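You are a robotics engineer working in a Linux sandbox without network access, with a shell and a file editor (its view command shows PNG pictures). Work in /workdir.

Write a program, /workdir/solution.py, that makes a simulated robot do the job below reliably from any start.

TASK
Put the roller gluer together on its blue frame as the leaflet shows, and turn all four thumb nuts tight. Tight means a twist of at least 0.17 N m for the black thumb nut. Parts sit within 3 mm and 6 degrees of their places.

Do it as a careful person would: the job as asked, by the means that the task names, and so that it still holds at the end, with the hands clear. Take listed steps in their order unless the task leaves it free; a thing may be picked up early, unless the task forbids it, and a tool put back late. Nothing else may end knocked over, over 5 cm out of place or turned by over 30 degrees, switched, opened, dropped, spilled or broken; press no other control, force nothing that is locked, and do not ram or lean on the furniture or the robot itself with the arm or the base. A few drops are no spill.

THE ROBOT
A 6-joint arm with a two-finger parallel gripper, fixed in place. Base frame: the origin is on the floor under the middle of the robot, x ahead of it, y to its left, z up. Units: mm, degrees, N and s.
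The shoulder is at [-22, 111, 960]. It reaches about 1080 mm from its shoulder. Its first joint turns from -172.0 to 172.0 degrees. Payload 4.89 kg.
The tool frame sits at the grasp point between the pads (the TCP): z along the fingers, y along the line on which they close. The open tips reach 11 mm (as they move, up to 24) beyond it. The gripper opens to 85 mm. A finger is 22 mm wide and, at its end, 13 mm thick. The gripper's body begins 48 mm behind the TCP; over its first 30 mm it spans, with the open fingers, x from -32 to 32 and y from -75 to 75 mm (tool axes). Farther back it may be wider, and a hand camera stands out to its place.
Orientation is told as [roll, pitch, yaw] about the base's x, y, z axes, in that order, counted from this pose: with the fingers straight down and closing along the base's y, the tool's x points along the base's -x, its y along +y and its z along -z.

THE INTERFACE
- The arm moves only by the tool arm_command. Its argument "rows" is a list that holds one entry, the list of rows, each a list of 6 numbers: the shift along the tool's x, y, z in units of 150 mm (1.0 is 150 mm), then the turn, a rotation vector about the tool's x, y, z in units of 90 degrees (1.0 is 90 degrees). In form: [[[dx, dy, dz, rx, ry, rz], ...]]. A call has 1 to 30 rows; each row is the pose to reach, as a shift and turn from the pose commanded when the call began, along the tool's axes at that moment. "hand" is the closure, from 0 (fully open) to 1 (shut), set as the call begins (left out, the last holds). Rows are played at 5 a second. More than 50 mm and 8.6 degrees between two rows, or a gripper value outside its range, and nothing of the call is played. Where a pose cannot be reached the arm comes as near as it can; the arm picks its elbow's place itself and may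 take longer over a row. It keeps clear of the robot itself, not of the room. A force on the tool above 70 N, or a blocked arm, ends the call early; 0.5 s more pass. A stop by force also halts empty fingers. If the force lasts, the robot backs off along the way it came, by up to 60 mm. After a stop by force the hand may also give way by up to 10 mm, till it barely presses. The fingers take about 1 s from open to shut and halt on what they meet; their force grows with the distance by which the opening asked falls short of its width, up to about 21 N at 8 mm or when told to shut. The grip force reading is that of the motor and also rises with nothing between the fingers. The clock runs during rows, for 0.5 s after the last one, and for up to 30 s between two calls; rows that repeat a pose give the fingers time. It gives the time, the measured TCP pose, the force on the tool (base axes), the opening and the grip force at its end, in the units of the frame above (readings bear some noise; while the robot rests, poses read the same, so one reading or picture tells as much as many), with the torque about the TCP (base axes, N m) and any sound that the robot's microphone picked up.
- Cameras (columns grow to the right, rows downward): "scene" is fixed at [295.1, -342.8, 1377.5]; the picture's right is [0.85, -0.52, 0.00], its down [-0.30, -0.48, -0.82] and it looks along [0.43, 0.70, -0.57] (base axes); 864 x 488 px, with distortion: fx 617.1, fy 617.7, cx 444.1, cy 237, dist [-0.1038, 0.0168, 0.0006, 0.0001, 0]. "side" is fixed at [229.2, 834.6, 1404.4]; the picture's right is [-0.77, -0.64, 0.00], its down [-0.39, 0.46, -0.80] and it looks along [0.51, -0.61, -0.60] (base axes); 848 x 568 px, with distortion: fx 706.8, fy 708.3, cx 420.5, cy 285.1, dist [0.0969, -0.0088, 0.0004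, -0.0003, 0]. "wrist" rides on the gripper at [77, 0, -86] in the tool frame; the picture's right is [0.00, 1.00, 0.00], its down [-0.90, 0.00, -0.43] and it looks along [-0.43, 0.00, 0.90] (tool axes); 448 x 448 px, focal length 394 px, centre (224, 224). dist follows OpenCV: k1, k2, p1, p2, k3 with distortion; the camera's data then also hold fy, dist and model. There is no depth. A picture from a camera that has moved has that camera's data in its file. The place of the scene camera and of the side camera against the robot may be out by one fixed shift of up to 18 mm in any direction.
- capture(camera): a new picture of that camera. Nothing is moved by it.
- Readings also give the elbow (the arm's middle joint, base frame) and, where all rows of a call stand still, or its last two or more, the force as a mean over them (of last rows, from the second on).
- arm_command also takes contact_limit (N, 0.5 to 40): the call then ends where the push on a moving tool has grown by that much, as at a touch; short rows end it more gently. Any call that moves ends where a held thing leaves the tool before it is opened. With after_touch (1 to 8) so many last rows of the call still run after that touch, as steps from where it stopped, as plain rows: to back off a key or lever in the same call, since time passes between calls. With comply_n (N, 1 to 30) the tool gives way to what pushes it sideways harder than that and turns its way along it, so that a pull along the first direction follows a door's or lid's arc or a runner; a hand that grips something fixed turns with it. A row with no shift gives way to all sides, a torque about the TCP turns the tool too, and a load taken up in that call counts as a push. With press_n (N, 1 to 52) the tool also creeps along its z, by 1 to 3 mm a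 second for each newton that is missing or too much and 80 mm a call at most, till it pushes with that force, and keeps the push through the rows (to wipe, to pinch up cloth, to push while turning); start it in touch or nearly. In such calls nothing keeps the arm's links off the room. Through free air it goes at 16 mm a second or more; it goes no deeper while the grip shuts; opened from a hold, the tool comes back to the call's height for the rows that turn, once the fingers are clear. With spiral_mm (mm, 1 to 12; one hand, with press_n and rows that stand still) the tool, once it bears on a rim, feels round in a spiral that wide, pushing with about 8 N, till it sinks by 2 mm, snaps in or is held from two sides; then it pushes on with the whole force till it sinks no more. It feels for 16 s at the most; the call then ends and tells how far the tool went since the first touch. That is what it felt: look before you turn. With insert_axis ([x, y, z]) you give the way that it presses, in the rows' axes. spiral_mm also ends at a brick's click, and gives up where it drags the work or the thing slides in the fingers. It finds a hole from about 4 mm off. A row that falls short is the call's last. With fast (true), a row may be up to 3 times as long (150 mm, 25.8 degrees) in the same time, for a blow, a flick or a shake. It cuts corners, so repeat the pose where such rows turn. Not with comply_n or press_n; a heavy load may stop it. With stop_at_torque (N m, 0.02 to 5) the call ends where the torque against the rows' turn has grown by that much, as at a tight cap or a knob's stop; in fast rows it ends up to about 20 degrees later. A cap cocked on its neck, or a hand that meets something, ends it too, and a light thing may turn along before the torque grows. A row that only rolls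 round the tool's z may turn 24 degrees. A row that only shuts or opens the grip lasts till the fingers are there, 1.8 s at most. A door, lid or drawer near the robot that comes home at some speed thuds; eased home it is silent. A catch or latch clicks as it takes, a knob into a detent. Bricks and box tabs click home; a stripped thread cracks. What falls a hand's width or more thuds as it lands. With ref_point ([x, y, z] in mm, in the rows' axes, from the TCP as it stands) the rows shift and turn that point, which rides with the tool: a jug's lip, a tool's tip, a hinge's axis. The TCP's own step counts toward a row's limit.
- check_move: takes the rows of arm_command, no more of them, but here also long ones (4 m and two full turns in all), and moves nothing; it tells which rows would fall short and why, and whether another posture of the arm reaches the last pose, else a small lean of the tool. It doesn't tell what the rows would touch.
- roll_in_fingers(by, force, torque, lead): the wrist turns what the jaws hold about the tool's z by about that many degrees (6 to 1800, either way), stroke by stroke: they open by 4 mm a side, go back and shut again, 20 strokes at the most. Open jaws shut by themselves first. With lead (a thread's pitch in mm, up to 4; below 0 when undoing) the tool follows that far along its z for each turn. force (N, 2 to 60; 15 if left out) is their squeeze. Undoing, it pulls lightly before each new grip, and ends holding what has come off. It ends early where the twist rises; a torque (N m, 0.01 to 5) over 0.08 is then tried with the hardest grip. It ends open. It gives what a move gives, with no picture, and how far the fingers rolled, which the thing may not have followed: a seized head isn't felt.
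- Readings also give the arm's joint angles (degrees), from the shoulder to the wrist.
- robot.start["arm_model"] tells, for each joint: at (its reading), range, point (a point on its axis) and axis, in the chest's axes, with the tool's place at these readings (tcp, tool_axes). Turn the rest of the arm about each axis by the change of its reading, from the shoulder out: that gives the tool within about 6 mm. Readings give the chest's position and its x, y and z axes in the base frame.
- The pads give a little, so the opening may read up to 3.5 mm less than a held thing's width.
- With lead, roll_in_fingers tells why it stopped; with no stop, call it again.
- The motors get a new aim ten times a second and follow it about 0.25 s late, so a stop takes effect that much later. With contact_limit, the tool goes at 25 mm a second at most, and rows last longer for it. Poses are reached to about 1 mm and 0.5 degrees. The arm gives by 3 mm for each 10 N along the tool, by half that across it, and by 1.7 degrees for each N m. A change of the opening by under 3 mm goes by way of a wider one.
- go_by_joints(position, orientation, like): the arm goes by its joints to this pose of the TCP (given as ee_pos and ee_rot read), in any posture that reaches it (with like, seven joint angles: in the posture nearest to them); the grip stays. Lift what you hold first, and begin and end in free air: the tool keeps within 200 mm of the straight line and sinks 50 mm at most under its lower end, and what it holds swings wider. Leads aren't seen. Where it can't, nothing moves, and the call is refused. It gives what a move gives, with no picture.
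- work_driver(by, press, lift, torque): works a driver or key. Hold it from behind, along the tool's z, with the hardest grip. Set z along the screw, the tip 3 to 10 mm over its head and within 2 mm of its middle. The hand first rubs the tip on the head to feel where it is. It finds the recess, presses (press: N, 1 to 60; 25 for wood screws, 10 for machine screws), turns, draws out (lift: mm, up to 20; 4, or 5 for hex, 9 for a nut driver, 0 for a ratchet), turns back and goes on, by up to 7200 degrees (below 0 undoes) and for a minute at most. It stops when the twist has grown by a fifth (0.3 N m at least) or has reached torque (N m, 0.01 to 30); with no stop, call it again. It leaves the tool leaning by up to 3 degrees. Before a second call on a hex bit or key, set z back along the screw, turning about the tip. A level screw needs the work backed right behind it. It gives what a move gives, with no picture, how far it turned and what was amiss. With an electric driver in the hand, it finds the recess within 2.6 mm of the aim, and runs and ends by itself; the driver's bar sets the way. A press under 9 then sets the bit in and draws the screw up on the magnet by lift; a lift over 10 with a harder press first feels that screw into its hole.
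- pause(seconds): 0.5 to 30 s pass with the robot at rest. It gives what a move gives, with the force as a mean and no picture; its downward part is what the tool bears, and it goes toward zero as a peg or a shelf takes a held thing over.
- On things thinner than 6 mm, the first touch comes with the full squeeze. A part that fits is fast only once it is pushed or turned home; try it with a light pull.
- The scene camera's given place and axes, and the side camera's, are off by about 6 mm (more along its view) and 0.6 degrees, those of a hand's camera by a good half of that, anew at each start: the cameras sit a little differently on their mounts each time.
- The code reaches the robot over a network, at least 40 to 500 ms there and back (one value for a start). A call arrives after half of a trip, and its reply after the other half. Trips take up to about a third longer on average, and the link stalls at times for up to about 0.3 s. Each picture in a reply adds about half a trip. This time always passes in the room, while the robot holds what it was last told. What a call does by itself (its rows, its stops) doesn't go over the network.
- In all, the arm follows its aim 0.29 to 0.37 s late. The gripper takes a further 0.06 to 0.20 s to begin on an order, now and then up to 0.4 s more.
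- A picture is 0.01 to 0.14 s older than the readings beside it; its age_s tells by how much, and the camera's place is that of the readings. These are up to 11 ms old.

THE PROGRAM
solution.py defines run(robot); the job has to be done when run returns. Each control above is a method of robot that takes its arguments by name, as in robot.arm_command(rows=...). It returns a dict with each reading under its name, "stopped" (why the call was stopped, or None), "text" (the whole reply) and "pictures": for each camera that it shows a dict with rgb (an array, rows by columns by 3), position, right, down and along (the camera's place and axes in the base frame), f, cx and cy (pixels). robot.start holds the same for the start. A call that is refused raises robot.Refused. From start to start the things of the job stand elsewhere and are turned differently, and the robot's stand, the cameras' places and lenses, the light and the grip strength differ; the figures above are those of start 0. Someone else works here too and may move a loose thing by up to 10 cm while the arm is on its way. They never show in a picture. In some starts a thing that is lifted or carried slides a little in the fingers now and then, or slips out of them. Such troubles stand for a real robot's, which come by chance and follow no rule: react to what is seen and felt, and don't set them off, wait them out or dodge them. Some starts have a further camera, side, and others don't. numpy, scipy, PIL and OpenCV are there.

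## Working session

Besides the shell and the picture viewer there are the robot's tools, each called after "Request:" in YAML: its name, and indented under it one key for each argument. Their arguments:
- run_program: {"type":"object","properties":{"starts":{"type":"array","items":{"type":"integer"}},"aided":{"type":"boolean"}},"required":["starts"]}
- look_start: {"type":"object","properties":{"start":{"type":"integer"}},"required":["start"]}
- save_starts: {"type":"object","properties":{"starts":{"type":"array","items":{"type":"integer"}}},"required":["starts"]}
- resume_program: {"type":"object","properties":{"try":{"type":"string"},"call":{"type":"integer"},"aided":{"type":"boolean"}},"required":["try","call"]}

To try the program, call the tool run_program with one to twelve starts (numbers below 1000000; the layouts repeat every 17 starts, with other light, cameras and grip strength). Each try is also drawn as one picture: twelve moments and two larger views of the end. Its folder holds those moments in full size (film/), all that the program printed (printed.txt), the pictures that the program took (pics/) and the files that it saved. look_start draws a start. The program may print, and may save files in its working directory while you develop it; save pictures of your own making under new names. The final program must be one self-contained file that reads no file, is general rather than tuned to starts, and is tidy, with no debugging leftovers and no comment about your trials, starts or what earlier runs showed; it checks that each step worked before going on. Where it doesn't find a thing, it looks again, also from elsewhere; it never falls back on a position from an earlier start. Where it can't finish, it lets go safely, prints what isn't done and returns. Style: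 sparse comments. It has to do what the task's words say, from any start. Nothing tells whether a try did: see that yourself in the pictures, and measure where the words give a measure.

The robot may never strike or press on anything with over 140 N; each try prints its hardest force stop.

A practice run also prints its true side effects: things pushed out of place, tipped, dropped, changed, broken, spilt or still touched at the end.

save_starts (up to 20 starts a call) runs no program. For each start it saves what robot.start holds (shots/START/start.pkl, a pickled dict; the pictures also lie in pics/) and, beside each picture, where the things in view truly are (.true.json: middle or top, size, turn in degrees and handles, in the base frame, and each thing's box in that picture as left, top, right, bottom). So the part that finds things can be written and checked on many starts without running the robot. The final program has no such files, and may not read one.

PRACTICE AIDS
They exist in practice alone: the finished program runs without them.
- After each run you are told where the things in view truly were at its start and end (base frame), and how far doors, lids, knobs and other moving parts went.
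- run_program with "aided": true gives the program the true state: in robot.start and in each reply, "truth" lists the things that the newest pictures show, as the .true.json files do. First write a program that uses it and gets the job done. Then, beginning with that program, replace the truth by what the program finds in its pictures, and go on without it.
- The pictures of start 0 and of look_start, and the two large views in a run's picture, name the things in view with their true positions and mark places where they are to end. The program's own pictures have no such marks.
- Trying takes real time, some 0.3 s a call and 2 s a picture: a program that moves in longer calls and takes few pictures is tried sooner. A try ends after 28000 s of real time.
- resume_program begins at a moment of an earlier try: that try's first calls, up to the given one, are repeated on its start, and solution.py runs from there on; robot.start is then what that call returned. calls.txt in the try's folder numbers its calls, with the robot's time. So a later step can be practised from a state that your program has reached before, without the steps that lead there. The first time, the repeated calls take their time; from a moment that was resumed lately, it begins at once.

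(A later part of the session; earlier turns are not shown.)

```bash
cd /workdir && wc -l src/*.py && cat src/e_world.py
```

```text
  222 src/a_geom.py
  183 src/b_model.py
  144 src/c_arm.py
  312 src/d_vision.py
  279 src/e_world.py
  225 src/f_plan.py
  560 src/g_job.py
 1925 total


# ---------------------------------------------------------------- the bench, in the frame's axes

ON_BENCH = leeway((3, 3, 0), (0, 0, 5))
MAP_CORNER, MAP_SIZE, COARSE = np.array([-520, -340]), np.array([1000, 840]), 4


def lookup(grid, p, cell=1):
    i = np.clip(np.rint((p[..., :2] - MAP_CORNER) / cell).astype(int), 0, MAP_SIZE // cell - 1)
    return grid[i[..., 0], i[..., 1]]


def grown(grid, by):
    return cv2.dilate(grid, cv2.getStructuringElement(cv2.MORPH_ELLIPSE, (2 * by + 1, 2 * by + 1)))


def levelled(kind, T):
    """The same pose of a round part, spun on its axis so that its y is level."""
    if kind.spin is None or abs(T[2, :3] @ kind.spin) > 0.999:
        return T
    axis = T[:3, :3] @ kind.spin
    y = unit(np.cross(Z, axis))
    axes = [axis, y, np.cross(axis, y)] if kind.spin is X else [np.cross(y, axis), y, axis]
    return pose(T[:3, 3], np.column_stack(axes))


def rested(kind, T):
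    """The pose made level if the part lies nearly flat on the bench."""
    if kind.spin is not X:
        up = np.eye(3)[np.abs(T[2, :3]).argmax()] * np.sign(T[2, :3])
        flat_pose = kind.resting(turn(unit(cross(T[:3, :3] @ up, Z)), angle(T[:3, :3] @ up, Z)) @ T[:3, :3], *T[:2, 3])
        if gap(T, flat_pose)[0] < 3 and gap(T, flat_pose)[1] < 8:
            T = flat_pose
    return levelled(kind, T)


def apart(a, b):
    return b.shape.distance(apply(inv(b.T) @ a.T, a.shape.skin)).min()


def possible(kind, T, others):
    """Whether a part could lie there, neither sunk nor floating; a roller may lie on a part not yet found."""
    near = [other for other in others if norm((other.T - T)[:3, 3]) < other.shape.radius + kind.shape.radius + 5]
    clearance = min([apply(T, kind.shape.skin)[:, 2].min()] + [apart(Thing(kind.shape, T), other) for other in near])
    return -3.5 < clearance < (22 if kind.spin is X else 4)


class Sighting:
    """A pose of a part fitted to views, and how well it fits."""

    def __init__(self, kind, T, views, spread, others, reaches=(4, 3, 2, 1.5)):
        views = [view for view in views if view.shows(apply(T, kind.shape.skin[::7]), others).mean() > 0.15]
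        self.T, self.colour, self.edges, self.evidence, self.share, self.ground = T, 0, 0, -1e9, 0, 0
        if not views:
            return
        T, found, count = refine(kind.shape, T, views, spread, others, reaches)
        self.T, self.edges, self.evidence = T, found / max(count, 20), 2 * found - count
        stencils = [Stencil(view, kind.shape, T, others) for view in views]
        self.colour, self.share = colour_score(stencils, T[None])[0], max(s.share for s in stencils)
        self.ground = np.concatenate([s.ground(T, others) for s in stencils] + [[0]]).mean()

    @property
    def merit(self):
        return self.colour + self.edges + min(self.ground, 0.6) / 2

    @property
    def sound(self):
        return self.colour > 0.35 and self.edges > 0.55 and self.merit > 1.5 or self.colour > 0.1 and self.edges > 0.88

    @property
    def plausible(self):
        """Good enough for a part that is expected there; glare may have washed out its colour."""
        return self.sound or self.colour > 0.15 and self.edges > 0.7 or self.edges > 0.85


def right_way_round(kind, seen, axes, views, others):
    """The sighting, or that of the part turned over about one of these axes, whichever the edges bear out."""
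    flips = [R for R in (turn(axis, 180) for axis in axes) if not any(np.allclose(R, S) for S in kind.same)]
    rivals = [Sighting(kind, seen.T @ pose(R=R), views, leeway((2, 2, 1), 1), others) for R in flips]
    rivals = [rival for rival in rivals if rival.colour > seen.colour - 0.1]
    return max([seen] + rivals, key=lambda s: s.evidence + 15 * (s.T[2, 2] > 0.9))


def fit_cradle(T, views, others):
    """The share of the cradle's edges that are found near this pose, and the pose that they give."""
    T, score = search(CRADLE, T, views, leeway((8, 8, 0), (0, 0, 5)), others)
    T, found, count = refine(CRADLE, T, views, ON_BENCH, others, (8, 6, 4, 3, 2, 1.5))
    return (score > 0.3) * found / max(count, 1), T


class Bench:
    def __init__(self):
        self.things, self.doubtful = [Thing(FRAME, np.eye(4))], []
        axes = [np.arange(a, a + n, COARSE) for a, n in zip(MAP_CORNER, MAP_SIZE)]
        self.cells = np.stack(np.meshgrid(*axes, [0], indexing="ij"), -1)[:, :, 0].astype(float)
        self.bare, self.covered, self.foreign = np.zeros((3, *self.cells.shape[:2]), bool)

    def others(self, *things):
        return [thing for thing in self.things if thing not in things]

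    def loose(self, kind=None):
        return [thing for thing in self.things if thing.kind and not thing.fitted and kind in (None, thing.kind)]

    def missing(self):
        return [kind for kind in KINDS for _ in range(kind.count - sum(thing.kind is kind for thing in self.things))]

    def lose(self, thing):
        self.things.remove(thing)
        self.doubtful.append(thing)

    def pinned(self, thing):
        """Whether another loose part lies over this one."""
        above = cv2.erode(self.heights([other for other in self.loose() if other is not thing], False), np.ones((3, 3)))
        p = apply(thing.T, thing.shape.skin)
        return (lookup(above, p) - p[:, 2]).max() > 8

    def chart(self, view):
        """Notes where the view shows bare bench, and where something that is not known."""
        cells = self.cells.reshape(-1, 3)
        shown = np.flatnonzero(view.shows(cells, self.things))
        u, v = np.rint(view.project(cells[shown])).astype(int).T
        bare = view.likeness[0, v, u] > 0.5
        self.bare.flat[shown[bare]] = self.covered.flat[shown[~bare]] = True

    def within(self, p):
        """Whether a place is on the known bench, and not on something that stood there before the work began."""
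        away = np.linalg.norm((self.cells - p)[..., :2], axis=2)
        return self.bare[away < 70].any() and self.foreign[away < 12].sum() < 12

    def unknown(self):
        """Coarse heights for what is not modelled: low clutter, and the leaflets that lean back behind the work."""
        clutter = cv2.morphologyEx((self.covered & ~self.bare).astype(np.uint8), cv2.MORPH_OPEN, np.ones((3, 3)))
        behind = self.cells[..., 1]
        bare = cv2.morphologyEx(self.bare.astype(np.uint8), cv2.MORPH_OPEN, np.ones((3, 3))) > 0
        foot = ndimage.grey_closing(np.where(bare, behind, -1e3).max(1), 21)
        known = (foot > 200) & ((behind > foot[:, None]) & (clutter > 0)).any(1)
        usual = np.median(foot[known]) if known.any() else 1e3
        foot = np.where(known, foot, np.maximum(foot, usual))
        # A wide patch is the floor beyond the bench's edge, over which a finger may hang.
        wide = cv2.morphologyEx(clutter, cv2.MORPH_OPEN, np.ones((11, 11)))
        brink = (wide - cv2.erode(wide, np.ones((11, 11)))) * (behind < 200)
        return np.maximum(18 * clutter - 16 * brink, np.clip(1.8 * (behind - foot[:, None]), 0, 290)).astype(np.float32)

    def heights(self, things, unknown=True):
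        grid = np.repeat(np.repeat(self.unknown(), COARSE, 0), COARSE, 1) if unknown else np.zeros(MAP_SIZE, np.float32)
        for thing in things:
            lo, patch = thing.relief()
            i, j = lo - MAP_CORNER
            if min(i, j) >= 0:
                window = grid[i:i + patch.shape[0], j:j + patch.shape[1]]
                np.maximum(window, patch[:window.shape[0], :window.shape[1]], out=window)
        return grid

    def floors(self, kind, place, view):
        """The heights of the known surfaces on which a part seen in this direction could be lying."""
        middle = kind.resting(np.eye(3), 0, 0)[2, 3]
        z = np.arange(140.0, 2, -1)
        below = lookup(self.heights(self.things, False), view.at_height(view.project(place), z[:, None] + middle))
        found = z[np.abs(below - z) <= 0.5]
        return [*found[np.diff(found, prepend=999) < -8][:2], 0]

    def guesses(self, kind, place, view, others, tumbled):
        """Rough poses of a part seen in this direction, a few for each way that it could lie, with their scores."""
        found, floors = [], self.floors(kind, place, view) if tumbled else [0]
        for rest, floor in itertools.product(kind.rests if tumbled else kind.rests[:1], floors):
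            upright = abs(rest[2, 2]) > 0.9
            yaws = range(0, 360 if kind is GLUE_ROLLER or not upright else 1 if kind.spin is Z else 180, 15)
            poses = [kind.resting(turn(Z, yaw) @ rest, 0, 0) for yaw in yaws]
            middle = view.at_height(view.project(place), poses[0][2, 3] + floor)
            found += scan(kind.shape, view, [pose(middle, T[:3, :3]) for T in poses], 0.6 * kind.radius, others)[:4]
        return sorted(found, key=lambda guess: -guess[0])

    def identify(self, kind, guesses, views, tumbled, rivals=()):
        """The best fit that can be had from these guesses; a part is taken to lie flat unless it is clearly askew."""
        shape, others, (top, T) = kind.shape, self.things, guesses[0]
        points = apply(T, shape.skin[::7])
        views = sorted(views, key=lambda v: norm(v.eye - T[:3, 3]) / (0.01 + v.shows(points, others).mean() ** 2))[:3]
        level, askew = [], list(rivals)
        for score, T in guesses[:14]:
            if score < 0.6 * top or not tumbled and any(s.merit > 2.05 for s in level + askew):
                break
            level.append(Sighting(kind, search(shape, T, views, ON_BENCH, others, 1)[0], views, ON_BENCH, others))
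            if tumbled or kind.spin is X:
                ray = np.r_[unit(views[0].eye - T[:3, 3]) * 12, 0, 0, 0]
                spread = np.column_stack([leeway(3, (0, 10, 6) if kind.spin is X else 12, T[:3, :3]), ray])
                T = search(shape, nudged(T, ray), views, spread, others, 4)[0]
                askew.append(Sighting(kind, T, views, spread / 2, others))

        def worth(seen):
            return seen.merit + 0.15 * (seen in level and kind.spin is not X) + possible(kind, seen.T, others)

        axes = (X, Y, Z) if tumbled else (Z,) if kind in (FEED, GLUE_ROLLER) else ()
        return right_way_round(kind, max(level + askew, key=worth), axes, views, others)

    def find(self, kind, views, tumbled):
        """Yields sightings of parts of this kind that are not yet known, the likeliest first."""
        def new(p, view):
            alike = [t for t in self.things[1:] if any(s.paint == kind.paint for s in t.shape.solids)]
            return view.shows(p + [(0, 0, 0), (5, 0, 0), (-5, 0, 0), (0, 5, 0), (0, -5, 0)], alike).mean() > 0.5

        height, leads = kind.resting(np.eye(3), 0, 0)[2, 3], []
        spots = [(contrast, p, view) for view in (views[-1:] if tumbled else views)
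                 for contrast, p in blobs(view, kind.paint, kind.radius, height) if not tumbled or self.within(p)]
        spots.sort(key=lambda spot: -spot[0])
        for contrast, p, view in spots:
            if len(leads) == 12 or contrast <= 0.25 * spots[0][0]:
                break
            if sum(norm(p - q) < 20 for _, q, _ in leads) < 2 and new(p, view):
                leads.append((self.guesses(kind, p, view, self.things, tumbled), p, view))
        for guesses, p, view in sorted(leads, key=lambda lead: -lead[0][0][0])[:2 * kind.count + 3]:
            if guesses[0][0] > 0.2 and new(p, view):
                seen = self.identify(kind, guesses, views, tumbled)
                if seen.sound and seen.ground > 0.35 and possible(kind, seen.T, self.things):
                    yield seen

    def find_cradle(self, views):
        guesses = [scan(CRADLE, view, [flat(p[0], p[1], 0, yaw) for yaw in range(0, 180, 15)], 24, self.things)[0]
                   for view in views for contrast, p in blobs(view, "wood", 60, 20)
                   if contrast > 0.15 and norm(p) < 320]
        fits = [fit_cradle(guess @ flat(0, 0, 0, yaw), views, self.things)
                for _, guess in sorted(guesses, key=lambda guess: -guess[0])[:2] for yaw in (0, 90)]
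        share, T = max(fits, key=lambda fit: fit[0], default=(0, None))
        if share:
            self.things.append(Thing(CRADLE, T))

    def follow_cradle(self, view):
        """The rollers' cradle stands loose, and what falls against it may move it."""
        for cradle in [thing for thing in self.things if thing.shape is CRADLE]:
            others = self.others(cradle)
            _, found, count = refine(CRADLE, cradle.T, [view], leeway((0.3, 0.3, 0), 0), others, (1.5,))
            if count > 120 and found < 0.7 * count:
                share, T = fit_cradle(cradle.T, [view], others)
                if share > 0.85:
                    cradle.T = T

    def find_in_place(self, step, view):
        """Adds the step's part if it has dropped into its place, or hangs on the way there."""
        kind = step.kind
        if kind in self.missing():
            seen = max((Sighting(kind, step.goal @ flat(0, 0, height), [view], leeway((1.5, 1.5, 3), 2), self.things)
                        for height in np.arange(0, step.entry + 3, 4)), key=lambda s: s.merit)
            if seen.sound and possible(kind, seen.T, self.things):
                self.things.append(Thing(kind.shape, levelled(kind, seen.T), kind))

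    def stock(self, views, tumbled=False):
        """Adds the parts that the views show, up to the number in the kit; tumbled ones may lie any way up."""
        for kind in KINDS:
            missing, found = self.missing().count(kind), []
            for seen in self.find(kind, views, tumbled) if missing else ():
                found.append((seen.merit, Thing(kind.shape, rested(kind, seen.T), kind)))
                self.things.append(found[-1][1])
                if sum(merit > 1.95 for merit, _ in found) >= missing:
                    break
            for _, thing in sorted(found, key=lambda item: -item[0])[missing:]:
                self.things.remove(thing)

    def confirm(self, thing, first, second):
        """Keeps a part that one view has shown only if another shows it too; the two together tell how it lies."""
        kind, views = thing.kind, [first, second]
        self.things.remove(thing)
        guesses = self.guesses(kind, thing.T[:3, 3], second, self.things, True)
        seen = self.identify(kind, guesses, views, True, [Sighting(kind, thing.T, views, leeway(2, 2), self.things)])
        if seen.plausible and Sighting(kind, seen.T, [second], leeway(1, 1), self.things).plausible:
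            self.things.append(Thing(kind.shape, rested(kind, seen.T), kind))

    def follow(self, thing, views, free=False):
        """Fits a known part anew to these views; False if they do not show it there."""
        kind, others = thing.kind, self.others(thing)
        free = free or kind.spin is X or abs(apply(thing.T, thing.shape.skin)[:, 2].min()) > 0.01
        spread = leeway(2, 2) if free else ON_BENCH
        seen = Sighting(kind, thing.T, views, spread, others)
        if not seen.sound or seen.merit < 1.92:
            rival = Sighting(kind, search(thing.shape, thing.T, views, 2 * spread, others)[0], views, spread, others)
            if apply(rival.T, thing.shape.skin)[:, 2].min() > -5:
                seen = max(seen, rival, key=lambda s: (s.plausible, s.merit + 0.08 * (s is not rival)))
        if seen.plausible:
            thing.T = rested(kind, seen.T)
        return seen.plausible
```

```bash
cd /workdir && cat src/g_job.py
```

```text
# ---------------------------------------------------------------- the job

SURVEY = ((200, -30), (200, 170), (0, 190), (-210, 190), (-210, -30))


class Unfinished(Exception):
    pass


class Upset(Exception):
    """A move ended early, or what was held is gone."""


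def seated(step, T, within):
    shift, swing = min((gap(T, place) for place in step.goal @ equals(step.kind)), key=lambda g: g[1])
    if step.kind.spin is not None:
        swing = min(angle(T[:3, :3] @ step.kind.spin, S[:3, :3] @ step.kind.spin) for S in equals(step.kind))
    return shift < within and swing < 5.5


class Job:
    def __init__(self, robot):
        self.robot, self.arm, self.bench = robot, Arm(robot), Bench()
        self.held, self.hold, self.grip_width, self.done, self.puzzles = None, None, 0, [], 0

    # -- moving and looking

    def space(self, *without):
        return Space(self.arm, self.bench, self.bench.others(self.held, *without), lenient=bool(self.held))

    def site(self, *added):
        return Space(self.arm, self.bench, self.bench.others(*self.bench.loose()) + list(added))

    def check(self, went_through=True):
        if not went_through or self.held and self.arm.width < self.grip_width - 2.5:
            raise Upset

    def travel(self, T, opening=None):
        """Goes to T over whatever stands between; the slow last stretch lets the arm settle there."""
        arm, near = self.arm, self.arm.within_reach(raised(T, 14))
        points = [hand_shape(round(width)).skin for width in {arm.width, opening or arm.width}]
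        points += [apply(self.hold, self.held.shape.skin)] if self.held else []
        up, across, down = self.space().route(arm.tool, near, np.vstack(points))
        if gap(arm.tool, up[-1])[0] > 3:
            self.check(arm.play(arm.rows(up, 20)))
        hand = {} if opening is None else {"hand": closure(opening)}
        self.check(arm.play(arm.rows(across + down, 30 if self.held else 42) + arm.line(near, T, 3) + [T], **hand))

    def look(self):
        view = self.arm.look()
        if not self.held:
            self.bench.chart(view)
        return view

    def viewpoint(self, target, distance, roll=0, lean=-18):
        """A pose from which the hand's camera looks at the target, leaning outward as far as the reach asks."""
        arm, target = self.arm, np.array(target, float)
        side = cross(unit((target - arm.shoulder) * (1, 1, 0)), Z)
        for outward in range(0, 64, 4):
            T = arm.rolled(raised(pose(target), 200)[:3, 3], -Z, roll) @ pose(R=turn(Y, -lean))
            T = pose(target, turn(side, outward) @ T[:3, :3])
            camera = T @ arm.mount
            T = shifted(T, target - distance * camera[:3, 2] - camera[:3, 3])
            if arm.reaches(T, 12):
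                break
        return arm.within_reach(T)

    def glance(self, *aim):
        """A view from high up, for as long as the bench is not known."""
        arm = self.arm
        if not arm.move(self.viewpoint(*aim), 40, rest=2):
            arm.move(arm.within_reach(raised(arm.tool, 30)), 10, rest=2)
        return arm.look()

    def view_of(self, target, distance, roll=0, lean=-18):
        T, space = self.viewpoint(target, distance, roll, lean), self.space()
        overlap = max(space.overlap(space.easy, T, hand_shape(85).skin), space.arm_overlap(T))
        self.travel(raised(T, max(overlap + 15, 0)), 85)
        return self.look()

    def second_view(self, thing, first):
        """A view of the thing from a side that tells its depth in the first."""
        p, points, others = thing.T[:3, 3], apply(thing.T, thing.shape.skin[::5]), self.bench.others(thing)

        def merit(option):
            T = self.viewpoint(p, 230, *option)
            parallax = angle((T @ self.arm.mount)[:3, 3] - p, first.eye - p)
            return self.arm.would_show(T, points, others) + min(parallax, 22) / 40 - gap(T, self.arm.tool)[1] / 1000

        return self.view_of(p, 230, *max(itertools.product((0, 90, -90, 160), (-20, 5)), key=merit))

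    # -- finding the frame and the parts

    def frame_guesses(self, view):
        found = []
        for _, p in sorted(blobs(view, "blue", 75, 30), key=lambda blob: -blob[0])[:4]:
            if 300 < norm((p - self.arm.shoulder)[:2]) < 1000:
                poses = [flat(p[0], p[1], 0, yaw) @ flat(0, 25, 0) for yaw in range(0, 360, 15)]
                fits = [search(FRAME, T, [view], leeway(6, (0, 0, 4))) for _, T in scan(FRAME, view, poses, 24)[:5]]
                found.append(max(fits, key=lambda fit: fit[1])[::-1])
        return sorted(found, key=lambda guess: -guess[0])

    def find_frame(self):
        arm, pictures = self.arm, self.robot.start["pictures"]
        guesses = [guess for camera in ("scene", "side") if camera in pictures
                   for guess in self.frame_guesses(View(pictures[camera], arm.origin))]
        guesses.sort(key=lambda guess: -guess[0])
        places = [apply(T, (0, -30, 30)) for score, T in guesses[:3] if score > 0.4]
        places += [arm.shoulder * (1, 1, 0) + turn(Z, a) @ (650, 0, 30) for a in (0, 25, -25, 50, -50, 75, -75)]
        for place in places:
            view = self.glance(place, 360, 0, -15)
            for score, F in self.frame_guesses(view)[:1]:
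                if score > 0.5 and (views := self.measure_frame(F, view)):
                    return views
        raise Unfinished("the blue frame was not found")

    def measure_frame(self, F, first):
        """Looks at the frame from all sides, corrects the camera's mount, and takes up the frame's axes."""
        arm, views = self.arm, [first]
        for roll, lean, distance in ((0, 5, 250), (95, 10, 270), (160, -15, 300), (-95, 10, 270)):
            views.append(self.glance(apply(F, (0, -25, 55)), distance, roll, lean))
        for _ in range(3):
            F, support = calibrate(arm.mount, calibrate_roughly(arm.mount, F, views), views, (8, 6, 4, 3, 2, 2, 2))
            if support > 0.8:
                break
        if support < 0.68:
            arm.mount[:] = GIVEN_MOUNT
            return None
        views += [self.glance(apply(F, (x, y, 0)), 370) for x, y in SURVEY]
        F = calibrate(arm.mount, F, views, (4, 3, 2, 2, 1.5, 1.5))[0]
        arm.rebase(F)
        for view in views:
            view.tool = inv(F) @ view.tool
        return views

    def survey(self):
        bench, views = self.bench, self.find_frame()
        bench.find_cradle(views)
        bench.stock(views)
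        for view in views:
            bench.chart(view)
        for x, y in ((0, -40), *SURVEY):
            bench.stock(views)
            if not bench.missing():
                break
            with contextlib.suppress(Upset):
                views = views[-9:] + [self.view_of((x, y, 0), 340, 90)]
        bench.foreign = bench.unknown() > 0

    def review(self, view, *known):
        """Forgets the loose parts that are no longer where the view should show them."""
        self.bench.follow_cradle(view)
        for thing in self.bench.loose():
            if thing not in (self.held, *known):
                stencil = Stencil(view, thing.shape, thing.T, self.bench.others(thing))
                amiss = stencil.share > 0.7 and stencil.score(thing.T[None])[0] < 0.3
                if amiss and not self.bench.follow(thing, [view]):
                    self.bench.lose(thing)

    def seek(self, step):
        """Looks again where something was amiss, and then all over the bench for what was lost or is needed now."""
        bench, views = self.bench, []
        doubtful = [(*thing.T[:2, 3], 0) for thing in bench.doubtful]
        places = doubtful + [(0, -40, 40)] + [(x, y, 0) for x, y in SURVEY]
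        for n, (roll, place) in enumerate(itertools.product(np.roll((0, 90, -90), self.puzzles), places)):
            wanted = {thing.kind for thing in bench.doubtful} | (set() if bench.loose(step.kind) else {step.kind})
            if n >= len(doubtful) and not wanted & {*bench.missing()}:
                break
            views = views[-3:] + [self.view_of(place, 340, roll)]
            self.review(views[-1])
            known = list(bench.things)
            bench.find_in_place(step, views[-1])
            bench.stock(views, tumbled=True)
            for thing in bench.others(*known):
                bench.confirm(thing, views[-1], self.second_view(thing, views[-1]))
        bench.doubtful = []

    # -- taking and laying down

    def take(self, thing, plan, *purpose):
        """Picks the thing up; returns the plan by which it is held, or None."""
        arm, bench = self.arm, self.bench
        if (plan.cost > 40 or thing.shunned) and self.draw_out(thing):
            return None
        for _ in range(4):
            above = arm.within_reach(raised(thing.T @ plan.G, 70))
            self.travel(above, plan.opening)
            count, view = len(bench.things), self.look()
            if not bench.follow(thing, [view]):
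                bench.lose(thing)
            self.review(view, thing)
            if len(bench.things) < count:
                return None
            T = thing.T @ plan.G
            if self.space().cost(T, plan.width, plan.opening) == np.inf:
                plan = self.space().pick(thing, *purpose)
                if not plan:
                    return None
            elif max(gap(above, arm.within_reach(raised(T, 70)))) < 3:
                break
        T = thing.T @ plan.G
        arrived = self.close_in(T)
        if arrived:
            arm.grip(0)
        if not arrived or not 0.85 * plan.width - 4 < arm.width < plan.width + 3:
            thing.shunned.append(T)
            bench.doubtful.append(thing)
            if arrived:
                arm.grip(plan.opening)
            return None
        hold = inv(arm.tool) @ T @ inv(plan.H)
        self.held, self.grip_width, thing.shunned = thing, arm.width, []
        self.hold = shifted(hold, (inv(plan.H) - hold)[1, 3] * Y)
        return plan

    def close_in(self, T):
        """Lowers the open hand to T; False if it touches something or does not get there."""
        arm = self.arm
        rows = arm.rows([arm.within_reach(raised(T, height)) for height in (55, 30)] + [raised(T, 9)], 8)
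        for _ in range(3):
            if not arm.play(rows + arm.line(rows[-1] if rows else arm.tool, T, 3) + [T], contact_limit=6):
                return False
            if not 1.6 < gap(arm.tool, T)[0] < 4.5:
                break
            rows = []
        return gap(arm.tool, T)[0] < 2.5

    def release(self, opening):
        thing, self.held = self.held, None
        thing.T = levelled(thing.kind, self.arm.tool @ self.hold)
        self.arm.grip(opening)
        return thing

    def parking_spots(self, space, R):
        """Poses on the bare bench in which the held part, turned by R, can be let go; the roomiest first."""
        arm, cells, kind, G = self.arm, self.bench.cells, self.held.kind, inv(self.hold)
        room, opening, options = space.room(), min(self.grip_width + 12, 85), []
        far = np.maximum(np.linalg.norm((cells - arm.shoulder)[..., :2], axis=2) - 850, 0)
        merit = np.minimum(room, kind.radius + 35) - 0.3 * far - 0.02 * np.linalg.norm(cells - arm.tool[:3, 3], axis=2)
        drop = max(-apply(kind.resting(R, 0, 0) @ G, hand_shape(round(self.grip_width)).skin)[:, 2].min(), 0)
        for _ in range(30):
            i = np.unravel_index(merit.argmax(), merit.shape)
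            for yaw in range(0, 360, 20):
                T = kind.resting(turn(Z, yaw) @ R, *cells[i][:2])
                clear = lookup(room, apply(T, kind.shape.skin), COARSE).min()
                cost = space.cost(raised(T, drop) @ G, self.grip_width, opening) if clear > 0 else np.inf
                if cost < np.inf:
                    options.append((cost - 0.3 * min(clear, 25) - 0.2 * merit[i], T, drop))
            merit[np.linalg.norm(cells - cells[i], axis=2) < 25] = -1e3
        return sorted(options, key=lambda option: option[0])

    def parking(self):
        """Where to put the held part down so that it can be taken again with ease."""
        kind, site = self.held.kind, self.site()
        goals = [Thing(step.kind.shape, step.goal) for step in STEPS]
        space = Space(self.arm, self.bench, self.bench.others(self.held) + goals, lenient=True)
        step = next(step for step in STEPS if step.kind is kind)
        turns, costs = stances(kind, inv(self.hold), self.grip_width)
        for k in np.unique(costs.round(), return_index=True)[1][:3]:
            options = []
            for cost, T, drop in self.parking_spots(space, turns[k])[:6]:
                again = space.pick(Thing(kind.shape, levelled(kind, T), kind), step, site)
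                options.append((cost + (again.cost if again else 1e3), raised(T, drop)))
            if options:
                return min(options, key=lambda option: option[0])[1]
        raise Unfinished(f"no room to lay down the {kind.name}")

    def touch_down(self, depth):
        T = self.parking() @ inv(self.hold)
        self.travel(raised(T, 15))
        self.arm.move(raised(T, -depth), 2, contact_limit=3)
        self.check()

    def lay_down(self):
        self.touch_down(8)
        thing = self.release(self.grip_width + 12)
        thing.T = rested(thing.kind, raised(thing.T, -apply(thing.T, thing.shape.skin)[:, 2].min()))
        thing.moves += 1

    def set_aside(self, thing, seen=()):
        plan = self.space().pick(thing)
        if not plan:
            self.uncover(thing, seen)
        elif self.take(thing, plan):
            self.lay_down()

    def draw_out(self, thing):
        """Draws a part into the open if the frame keeps the hand from a good grip on it, or if grips keep failing."""
        here, alone = self.site().pick(thing), Space(self.arm, self.bench, []).pick(thing)
        awkward = len(thing.shunned) > 2 or not here or alone and here.cost > alone.cost + 30
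        pull = awkward and thing.kind.spin is not X and self.space(thing).drag(thing)
        if pull:
            self.drag(thing, *pull)
        return bool(pull)

    def drag(self, thing, start, stroke):
        arm = self.arm
        self.travel(raised(start, 14), 1)
        self.bench.lose(thing)
        arm.move(raised(start, -2), 2, contact_limit=2)
        rows = [arm.tool] * 3 + arm.line(arm.tool, shifted(arm.tool, stroke), 2.5)
        arm.play(rows, press_n=3, insert_axis=arm.downward)
        arm.move(raised(arm.tool, 20), 10)

    def uncover(self, thing, seen=()):
        """Draws a part out of its corner, moves away a neighbour that keeps the hand from it, or looks at it anew."""
        if self.draw_out(thing):
            return
        near = [other for other in self.bench.loose() if other not in (thing, *seen) and apart(thing, other) < 60]
        near.sort(key=lambda other: (not self.space(other).pick(thing), apart(thing, other)))
        if near:
            return self.set_aside(near[0], (thing, *seen))
        if self.puzzles == 2:
            raise Unfinished(f"the {thing.kind.name} cannot be gripped")
        self.puzzles += 1
        self.bench.lose(thing)

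    def in_the_way(self, step, thing, plan):
        """A loose part that would hinder this step, or be hard to get at after it."""
        site = self.site()
        seat, after = site.seat(step, plan.H, plan.width), self.site(Thing(step.kind.shape, step.goal))
        points = apply(step.goal, step.kind.shape.skin)
        if seat:
            hand = hand_shape(round(plan.width + RELEASE)).skin
            points = np.vstack([points, apply(raised(seat.place, seat.above) @ plan.H, hand)])
        for other in self.bench.loose():
            near, far = norm((other.T - step.goal)[:2, 3]) < 190, norm(other.T[:2, 3] - self.arm.shoulder[:2]) > 950
            if other is not thing and other.moves < 3 and (near or far and site.pick(other)):
                if (lookup(grown(self.bench.heights([other], False), 4), points) - points[:, 2]).max() > -3:
                    return other
                later = after.pick(other)
                if not later or later.cost > 12 and (now := site.pick(other)) and later.cost > now.cost + 8:
                    return other
        return None

    def fetch(self, step):
        if self.bench.doubtful or not self.bench.loose(step.kind):
            self.seek(step)
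        if not self.bench.loose(step.kind):
            raise Unfinished(f"no {step.kind.name} was found")
        for thing in self.bench.loose(step.kind):
            if self.accept(step, thing):
                return None
            if step.kind is NUT and seated(step, shifted(thing.T, -2.5 * Z), 4.5):
                return self.tighten(step, thing)
        space, site = self.space(), self.site()
        plans = [(plan, thing) for thing in self.bench.loose(step.kind)
                 if not self.bench.pinned(thing) and (plan := space.pick(thing, step, site))]
        if not plans:
            return self.uncover(self.bench.loose(step.kind)[0])
        # Of two alike, the one nearer to the growing machine goes first.
        plan, thing = min(plans, key=lambda option: option[0].cost + 0.12 * norm(option[1].T[:2, 3] - (0, -60)))
        if other := self.in_the_way(step, thing, plan):
            return self.set_aside(other)
        plan = self.take(thing, plan, step, site)
        if plan and not plan.direct:
            self.lay_down()

    # -- putting parts in

    def sight_held(self, view):
        """Measures how the part lies between the fingers, assuming no more slip than the picture calls for."""
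        kind, axes = self.held.kind, view.tool[:3, :3]
        T, others = view.tool @ self.hold, self.bench.others(self.held)
        seen = Sighting(kind, T, [view], leeway((2, 0.3, 2), (0.3, 2, 0.3), axes), others)
        if not seen.sound or seen.merit < 1.97:
            spread = leeway((5, 0.3, 5), (0.3, 10, 0.3), axes)
            rival = Sighting(kind, search(kind.shape, T, [view], spread, others, 4)[0], [view], spread, others)
            seen = max(seen, rival, key=lambda s: s.merit)
        if not seen.plausible:
            return False
        if math.radians(gap(seen.T, T)[1]) * kind.shape.radius < 1.4:
            seen = Sighting(kind, pose(seen.T[:3, 3], T[:3, :3]), [view], leeway((2, 0.5, 2), 0, axes), others)
            still = Sighting(kind, T, [view], leeway((1, 1, 0), 0), others)
            if gap(still.T, T)[0] < 1 and still.edges + still.colour > seen.edges + seen.colour - 0.16:
                seen = still
        self.hold = inv(view.tool) @ seen.T
        return True

    def insert(self, step):
        arm, shift, failures = self.arm, None, 0
        for _ in range(7):
            seat = self.space().seat(step, inv(self.hold), self.grip_width + 1)
            if not seat or failures > 2:
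                break
            hover = raised(seat.place, step.entry + HOVER) @ inv(self.hold)
            if shift is not None and max(gap(hover, arm.tool)) < 4:
                place = shifted(seat.place, shift)
                if self.lower(step, place, seat.above):
                    if step.kind.spin is X:
                        self.centre_roller(place @ inv(self.hold))
                    return self.let_go(step, seat)
                failures += 1
            self.travel(hover)
            view = self.look()
            F = refine(FRAME, np.eye(4), [view], leeway((0.5, 0.5, 0), 0), self.bench.things[1:], (2, 1.5))[0]
            shift = np.clip(F[:3, 3], -1, 1) if self.sight_held(view) else None
        self.lay_down()

    def lower(self, step, place, above):
        """Lowers the part from just over the frame until it is home, feeling for the way in where it catches."""
        arm, T = self.arm, place @ inv(self.hold)
        outward = X if place[0, 3] > 0 else -X

        def height():
            return (arm.tool - T)[2, 3]

        def descend(start, limit, drift=0.0):
            end = shifted(start, ((T - start)[2, 3] + (above or -2.5)) * Z + drift * outward)
            arm.play([start] * 2 + arm.line(start, end, 5), contact_limit=limit)
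            self.check()
            return height() < above + 2.2

        # Bearings are kept outward in their guides, clear of the rollers' shoulders.
        drift = 0.7 * (step.kind in (LOWER, MIDDLE, TOP))
        if descend(raised(T, step.entry + HOVER / 2), 5, drift) and step.kind is not NUT:
            return True
        if step.kind is NUT:
            return self.start_thread(step)
        if height() > step.entry - 2.5:
            arm.feel(5, 2.5)
            self.check()
            if height() > step.entry - 1.5:
                return False
            if descend(arm.tool, 7, drift):
                return True
        line = arm.tool
        for size, way in itertools.product((1.1, 2.0), (outward, -outward, Y, -Y)):
            if descend(shifted(line, size * way + ((arm.tool - line)[2, 3] + 1.5) * Z), 8):
                return True
        return height() < above + 3.2

    def centre_roller(self, T):
        """Sets a roller down anew until it lies midway, where neither of its shoulders is in the bearings' way."""
        arm = self.arm
        for _ in range(4):
            x, _, z = (arm.tool - T)[:3, 3]
            if abs(x) < 0.7 and z < 0.6:
                break
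            arm.play([raised(arm.tool, 4), *[raised(T, 4)] * 3, raised(T, 1), raised(T, -2)], contact_limit=5)
            self.check()

    def start_thread(self, step):
        """Turns the held nut onto its stud; True if it then resists a light pull."""
        arm = self.arm
        arm.play([arm.tool] * 2, press_n=4)
        tool, room = inv(step.goal) @ arm.tool, np.clip(160 - arm.roll(arm.tool), 16, 180)
        arm.play([step.goal @ flat(0, 0, 0, -degrees) @ tool for degrees in np.arange(8, room, 8)], press_n=4)
        self.check()
        before = arm.tool
        arm.move(raised(before, 5), 2.5, contact_limit=6)
        self.check()
        return (arm.tool - before)[2, 3] < 2.5

    def let_go(self, step, seat):
        thing = self.release(self.grip_width + 1 + RELEASE)
        if step.kind is NUT:
            thing.T = raised(seat.place, step.entry)
            self.tighten(step, thing)
        else:
            thing.T = seat.place
            self.inspect(step, thing)

    def tighten(self, step, nut):
        arm = self.arm
        self.travel(arm.rolled(apply(step.goal, (0, 0, (nut.T - step.goal)[2, 3] + 21)), -Z, 0), 36)
        stops = [arm.twist(1200), arm.twist(900)]
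        while sum(stops) < 2 and len(stops) < 5:
            stops.append(arm.twist(600))
        nut.T, nut.tight = step.goal, sum(stops) == 2
        self.inspect(step, nut)

    def inspect(self, step, thing):
        """Looks whether the part has stayed in its place, from a second side if need be."""
        arm, others = self.arm, self.bench.others(thing)
        points, space = apply(thing.T, thing.shape.skin[::5]), self.space()
        options = [arm.within_reach(shifted(arm.tool, 65 * Z + arm.tool[:3, :2] @ aside))
                   for aside in itertools.product((0, -30), (0, 50, -50))]
        options = [raised(T, max(space.overlap(space.easy, T, hand_shape(60).skin) + 12, 0)) for T in options]
        best = min(options, key=lambda T: gap(T, arm.tool)[0] / 400 - arm.would_show(T, points, others))
        self.travel(best, max(arm.width, 60))
        views, expected = [self.look()], thing.T
        if self.bench.follow(thing, views, free=True):
            ray = unit(thing.T[:3, 3] - views[0].eye)
            thing.T = shifted(thing.T, ray * np.clip((step.goal - thing.T)[:3, 3] @ ray, -2, 2))
            if self.accept(step, thing):
                return
        views, thing.T = views + [self.second_view(thing, views[0])], expected
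        if self.bench.follow(thing, views, free=True):
            self.accept(step, thing)
        else:
            self.bench.lose(thing)

    def accept(self, step, thing):
        if seated(step, thing.T, 3.0 if thing.tight else 2.2) and (thing.tight or step.kind is not NUT):
            thing.T, thing.fitted = step.goal, True
            self.done.append(step)
        return thing.fitted

    # -- the whole

    def recover(self):
        """Notes the loss of the held part, and puts it down on bare bench if the fingers have caught it askew."""
        arm, thing = self.arm, self.held
        arm.note(self.robot.pause(seconds=1))
        if thing and arm.width < 0.7:
            thing.T, self.held = arm.tool @ self.hold, None
            self.bench.lose(thing)
        elif thing and abs(arm.width - self.grip_width) > 2.5:
            opening = max(self.grip_width, arm.width) + 12
            self.grip_width, self.hold = arm.width, shifted(self.hold, thing.shape.radius * Z)
            self.touch_down(thing.shape.radius)
            self.bench.lose(self.release(opening))
        arm.move(arm.within_reach(raised(arm.tool, 25)), 8)

    def work(self):
        upset = False
        for number, step in enumerate(STEPS):
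            self.puzzles = 0
            for _ in range(30):
                if len(self.done) > number:
                    break
                try:
                    if upset:
                        self.recover()
                    elif self.held:
                        self.insert(step)
                    else:
                        self.fetch(step)
                    upset = False
                except (Upset, self.robot.Refused):
                    upset = True
            if len(self.done) <= number:
                raise Unfinished(f"the {step.kind.name} would not go in")

    def withdraw(self):
        """Puts down whatever is still held, and takes the hand up and clear."""
        arm, troubles = self.arm, (Unfinished, Upset, self.robot.Refused)
        with contextlib.suppress(*troubles):
            if self.held:
                self.lay_down()
        with contextlib.suppress(*troubles):
            if self.held:
                arm.move(raised(arm.tool, -200), 5, contact_limit=3)
                self.release(self.grip_width + 12)
            arm.move(arm.within_reach(raised(arm.tool, max(260 - arm.tool[2, 3], 0))), 20)


def run(robot):
    job = Job(robot)
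    try:
        job.survey()
        job.work()
        print("The gluer is together, and its four thumb nuts are tight.")
    except Exception as why:
        print(f"Stopped: {str(why) or type(why).__name__}.")
        print("Not fitted:", ", ".join(step.kind.name for step in STEPS[len(job.done):]))
    job.withdraw()
```

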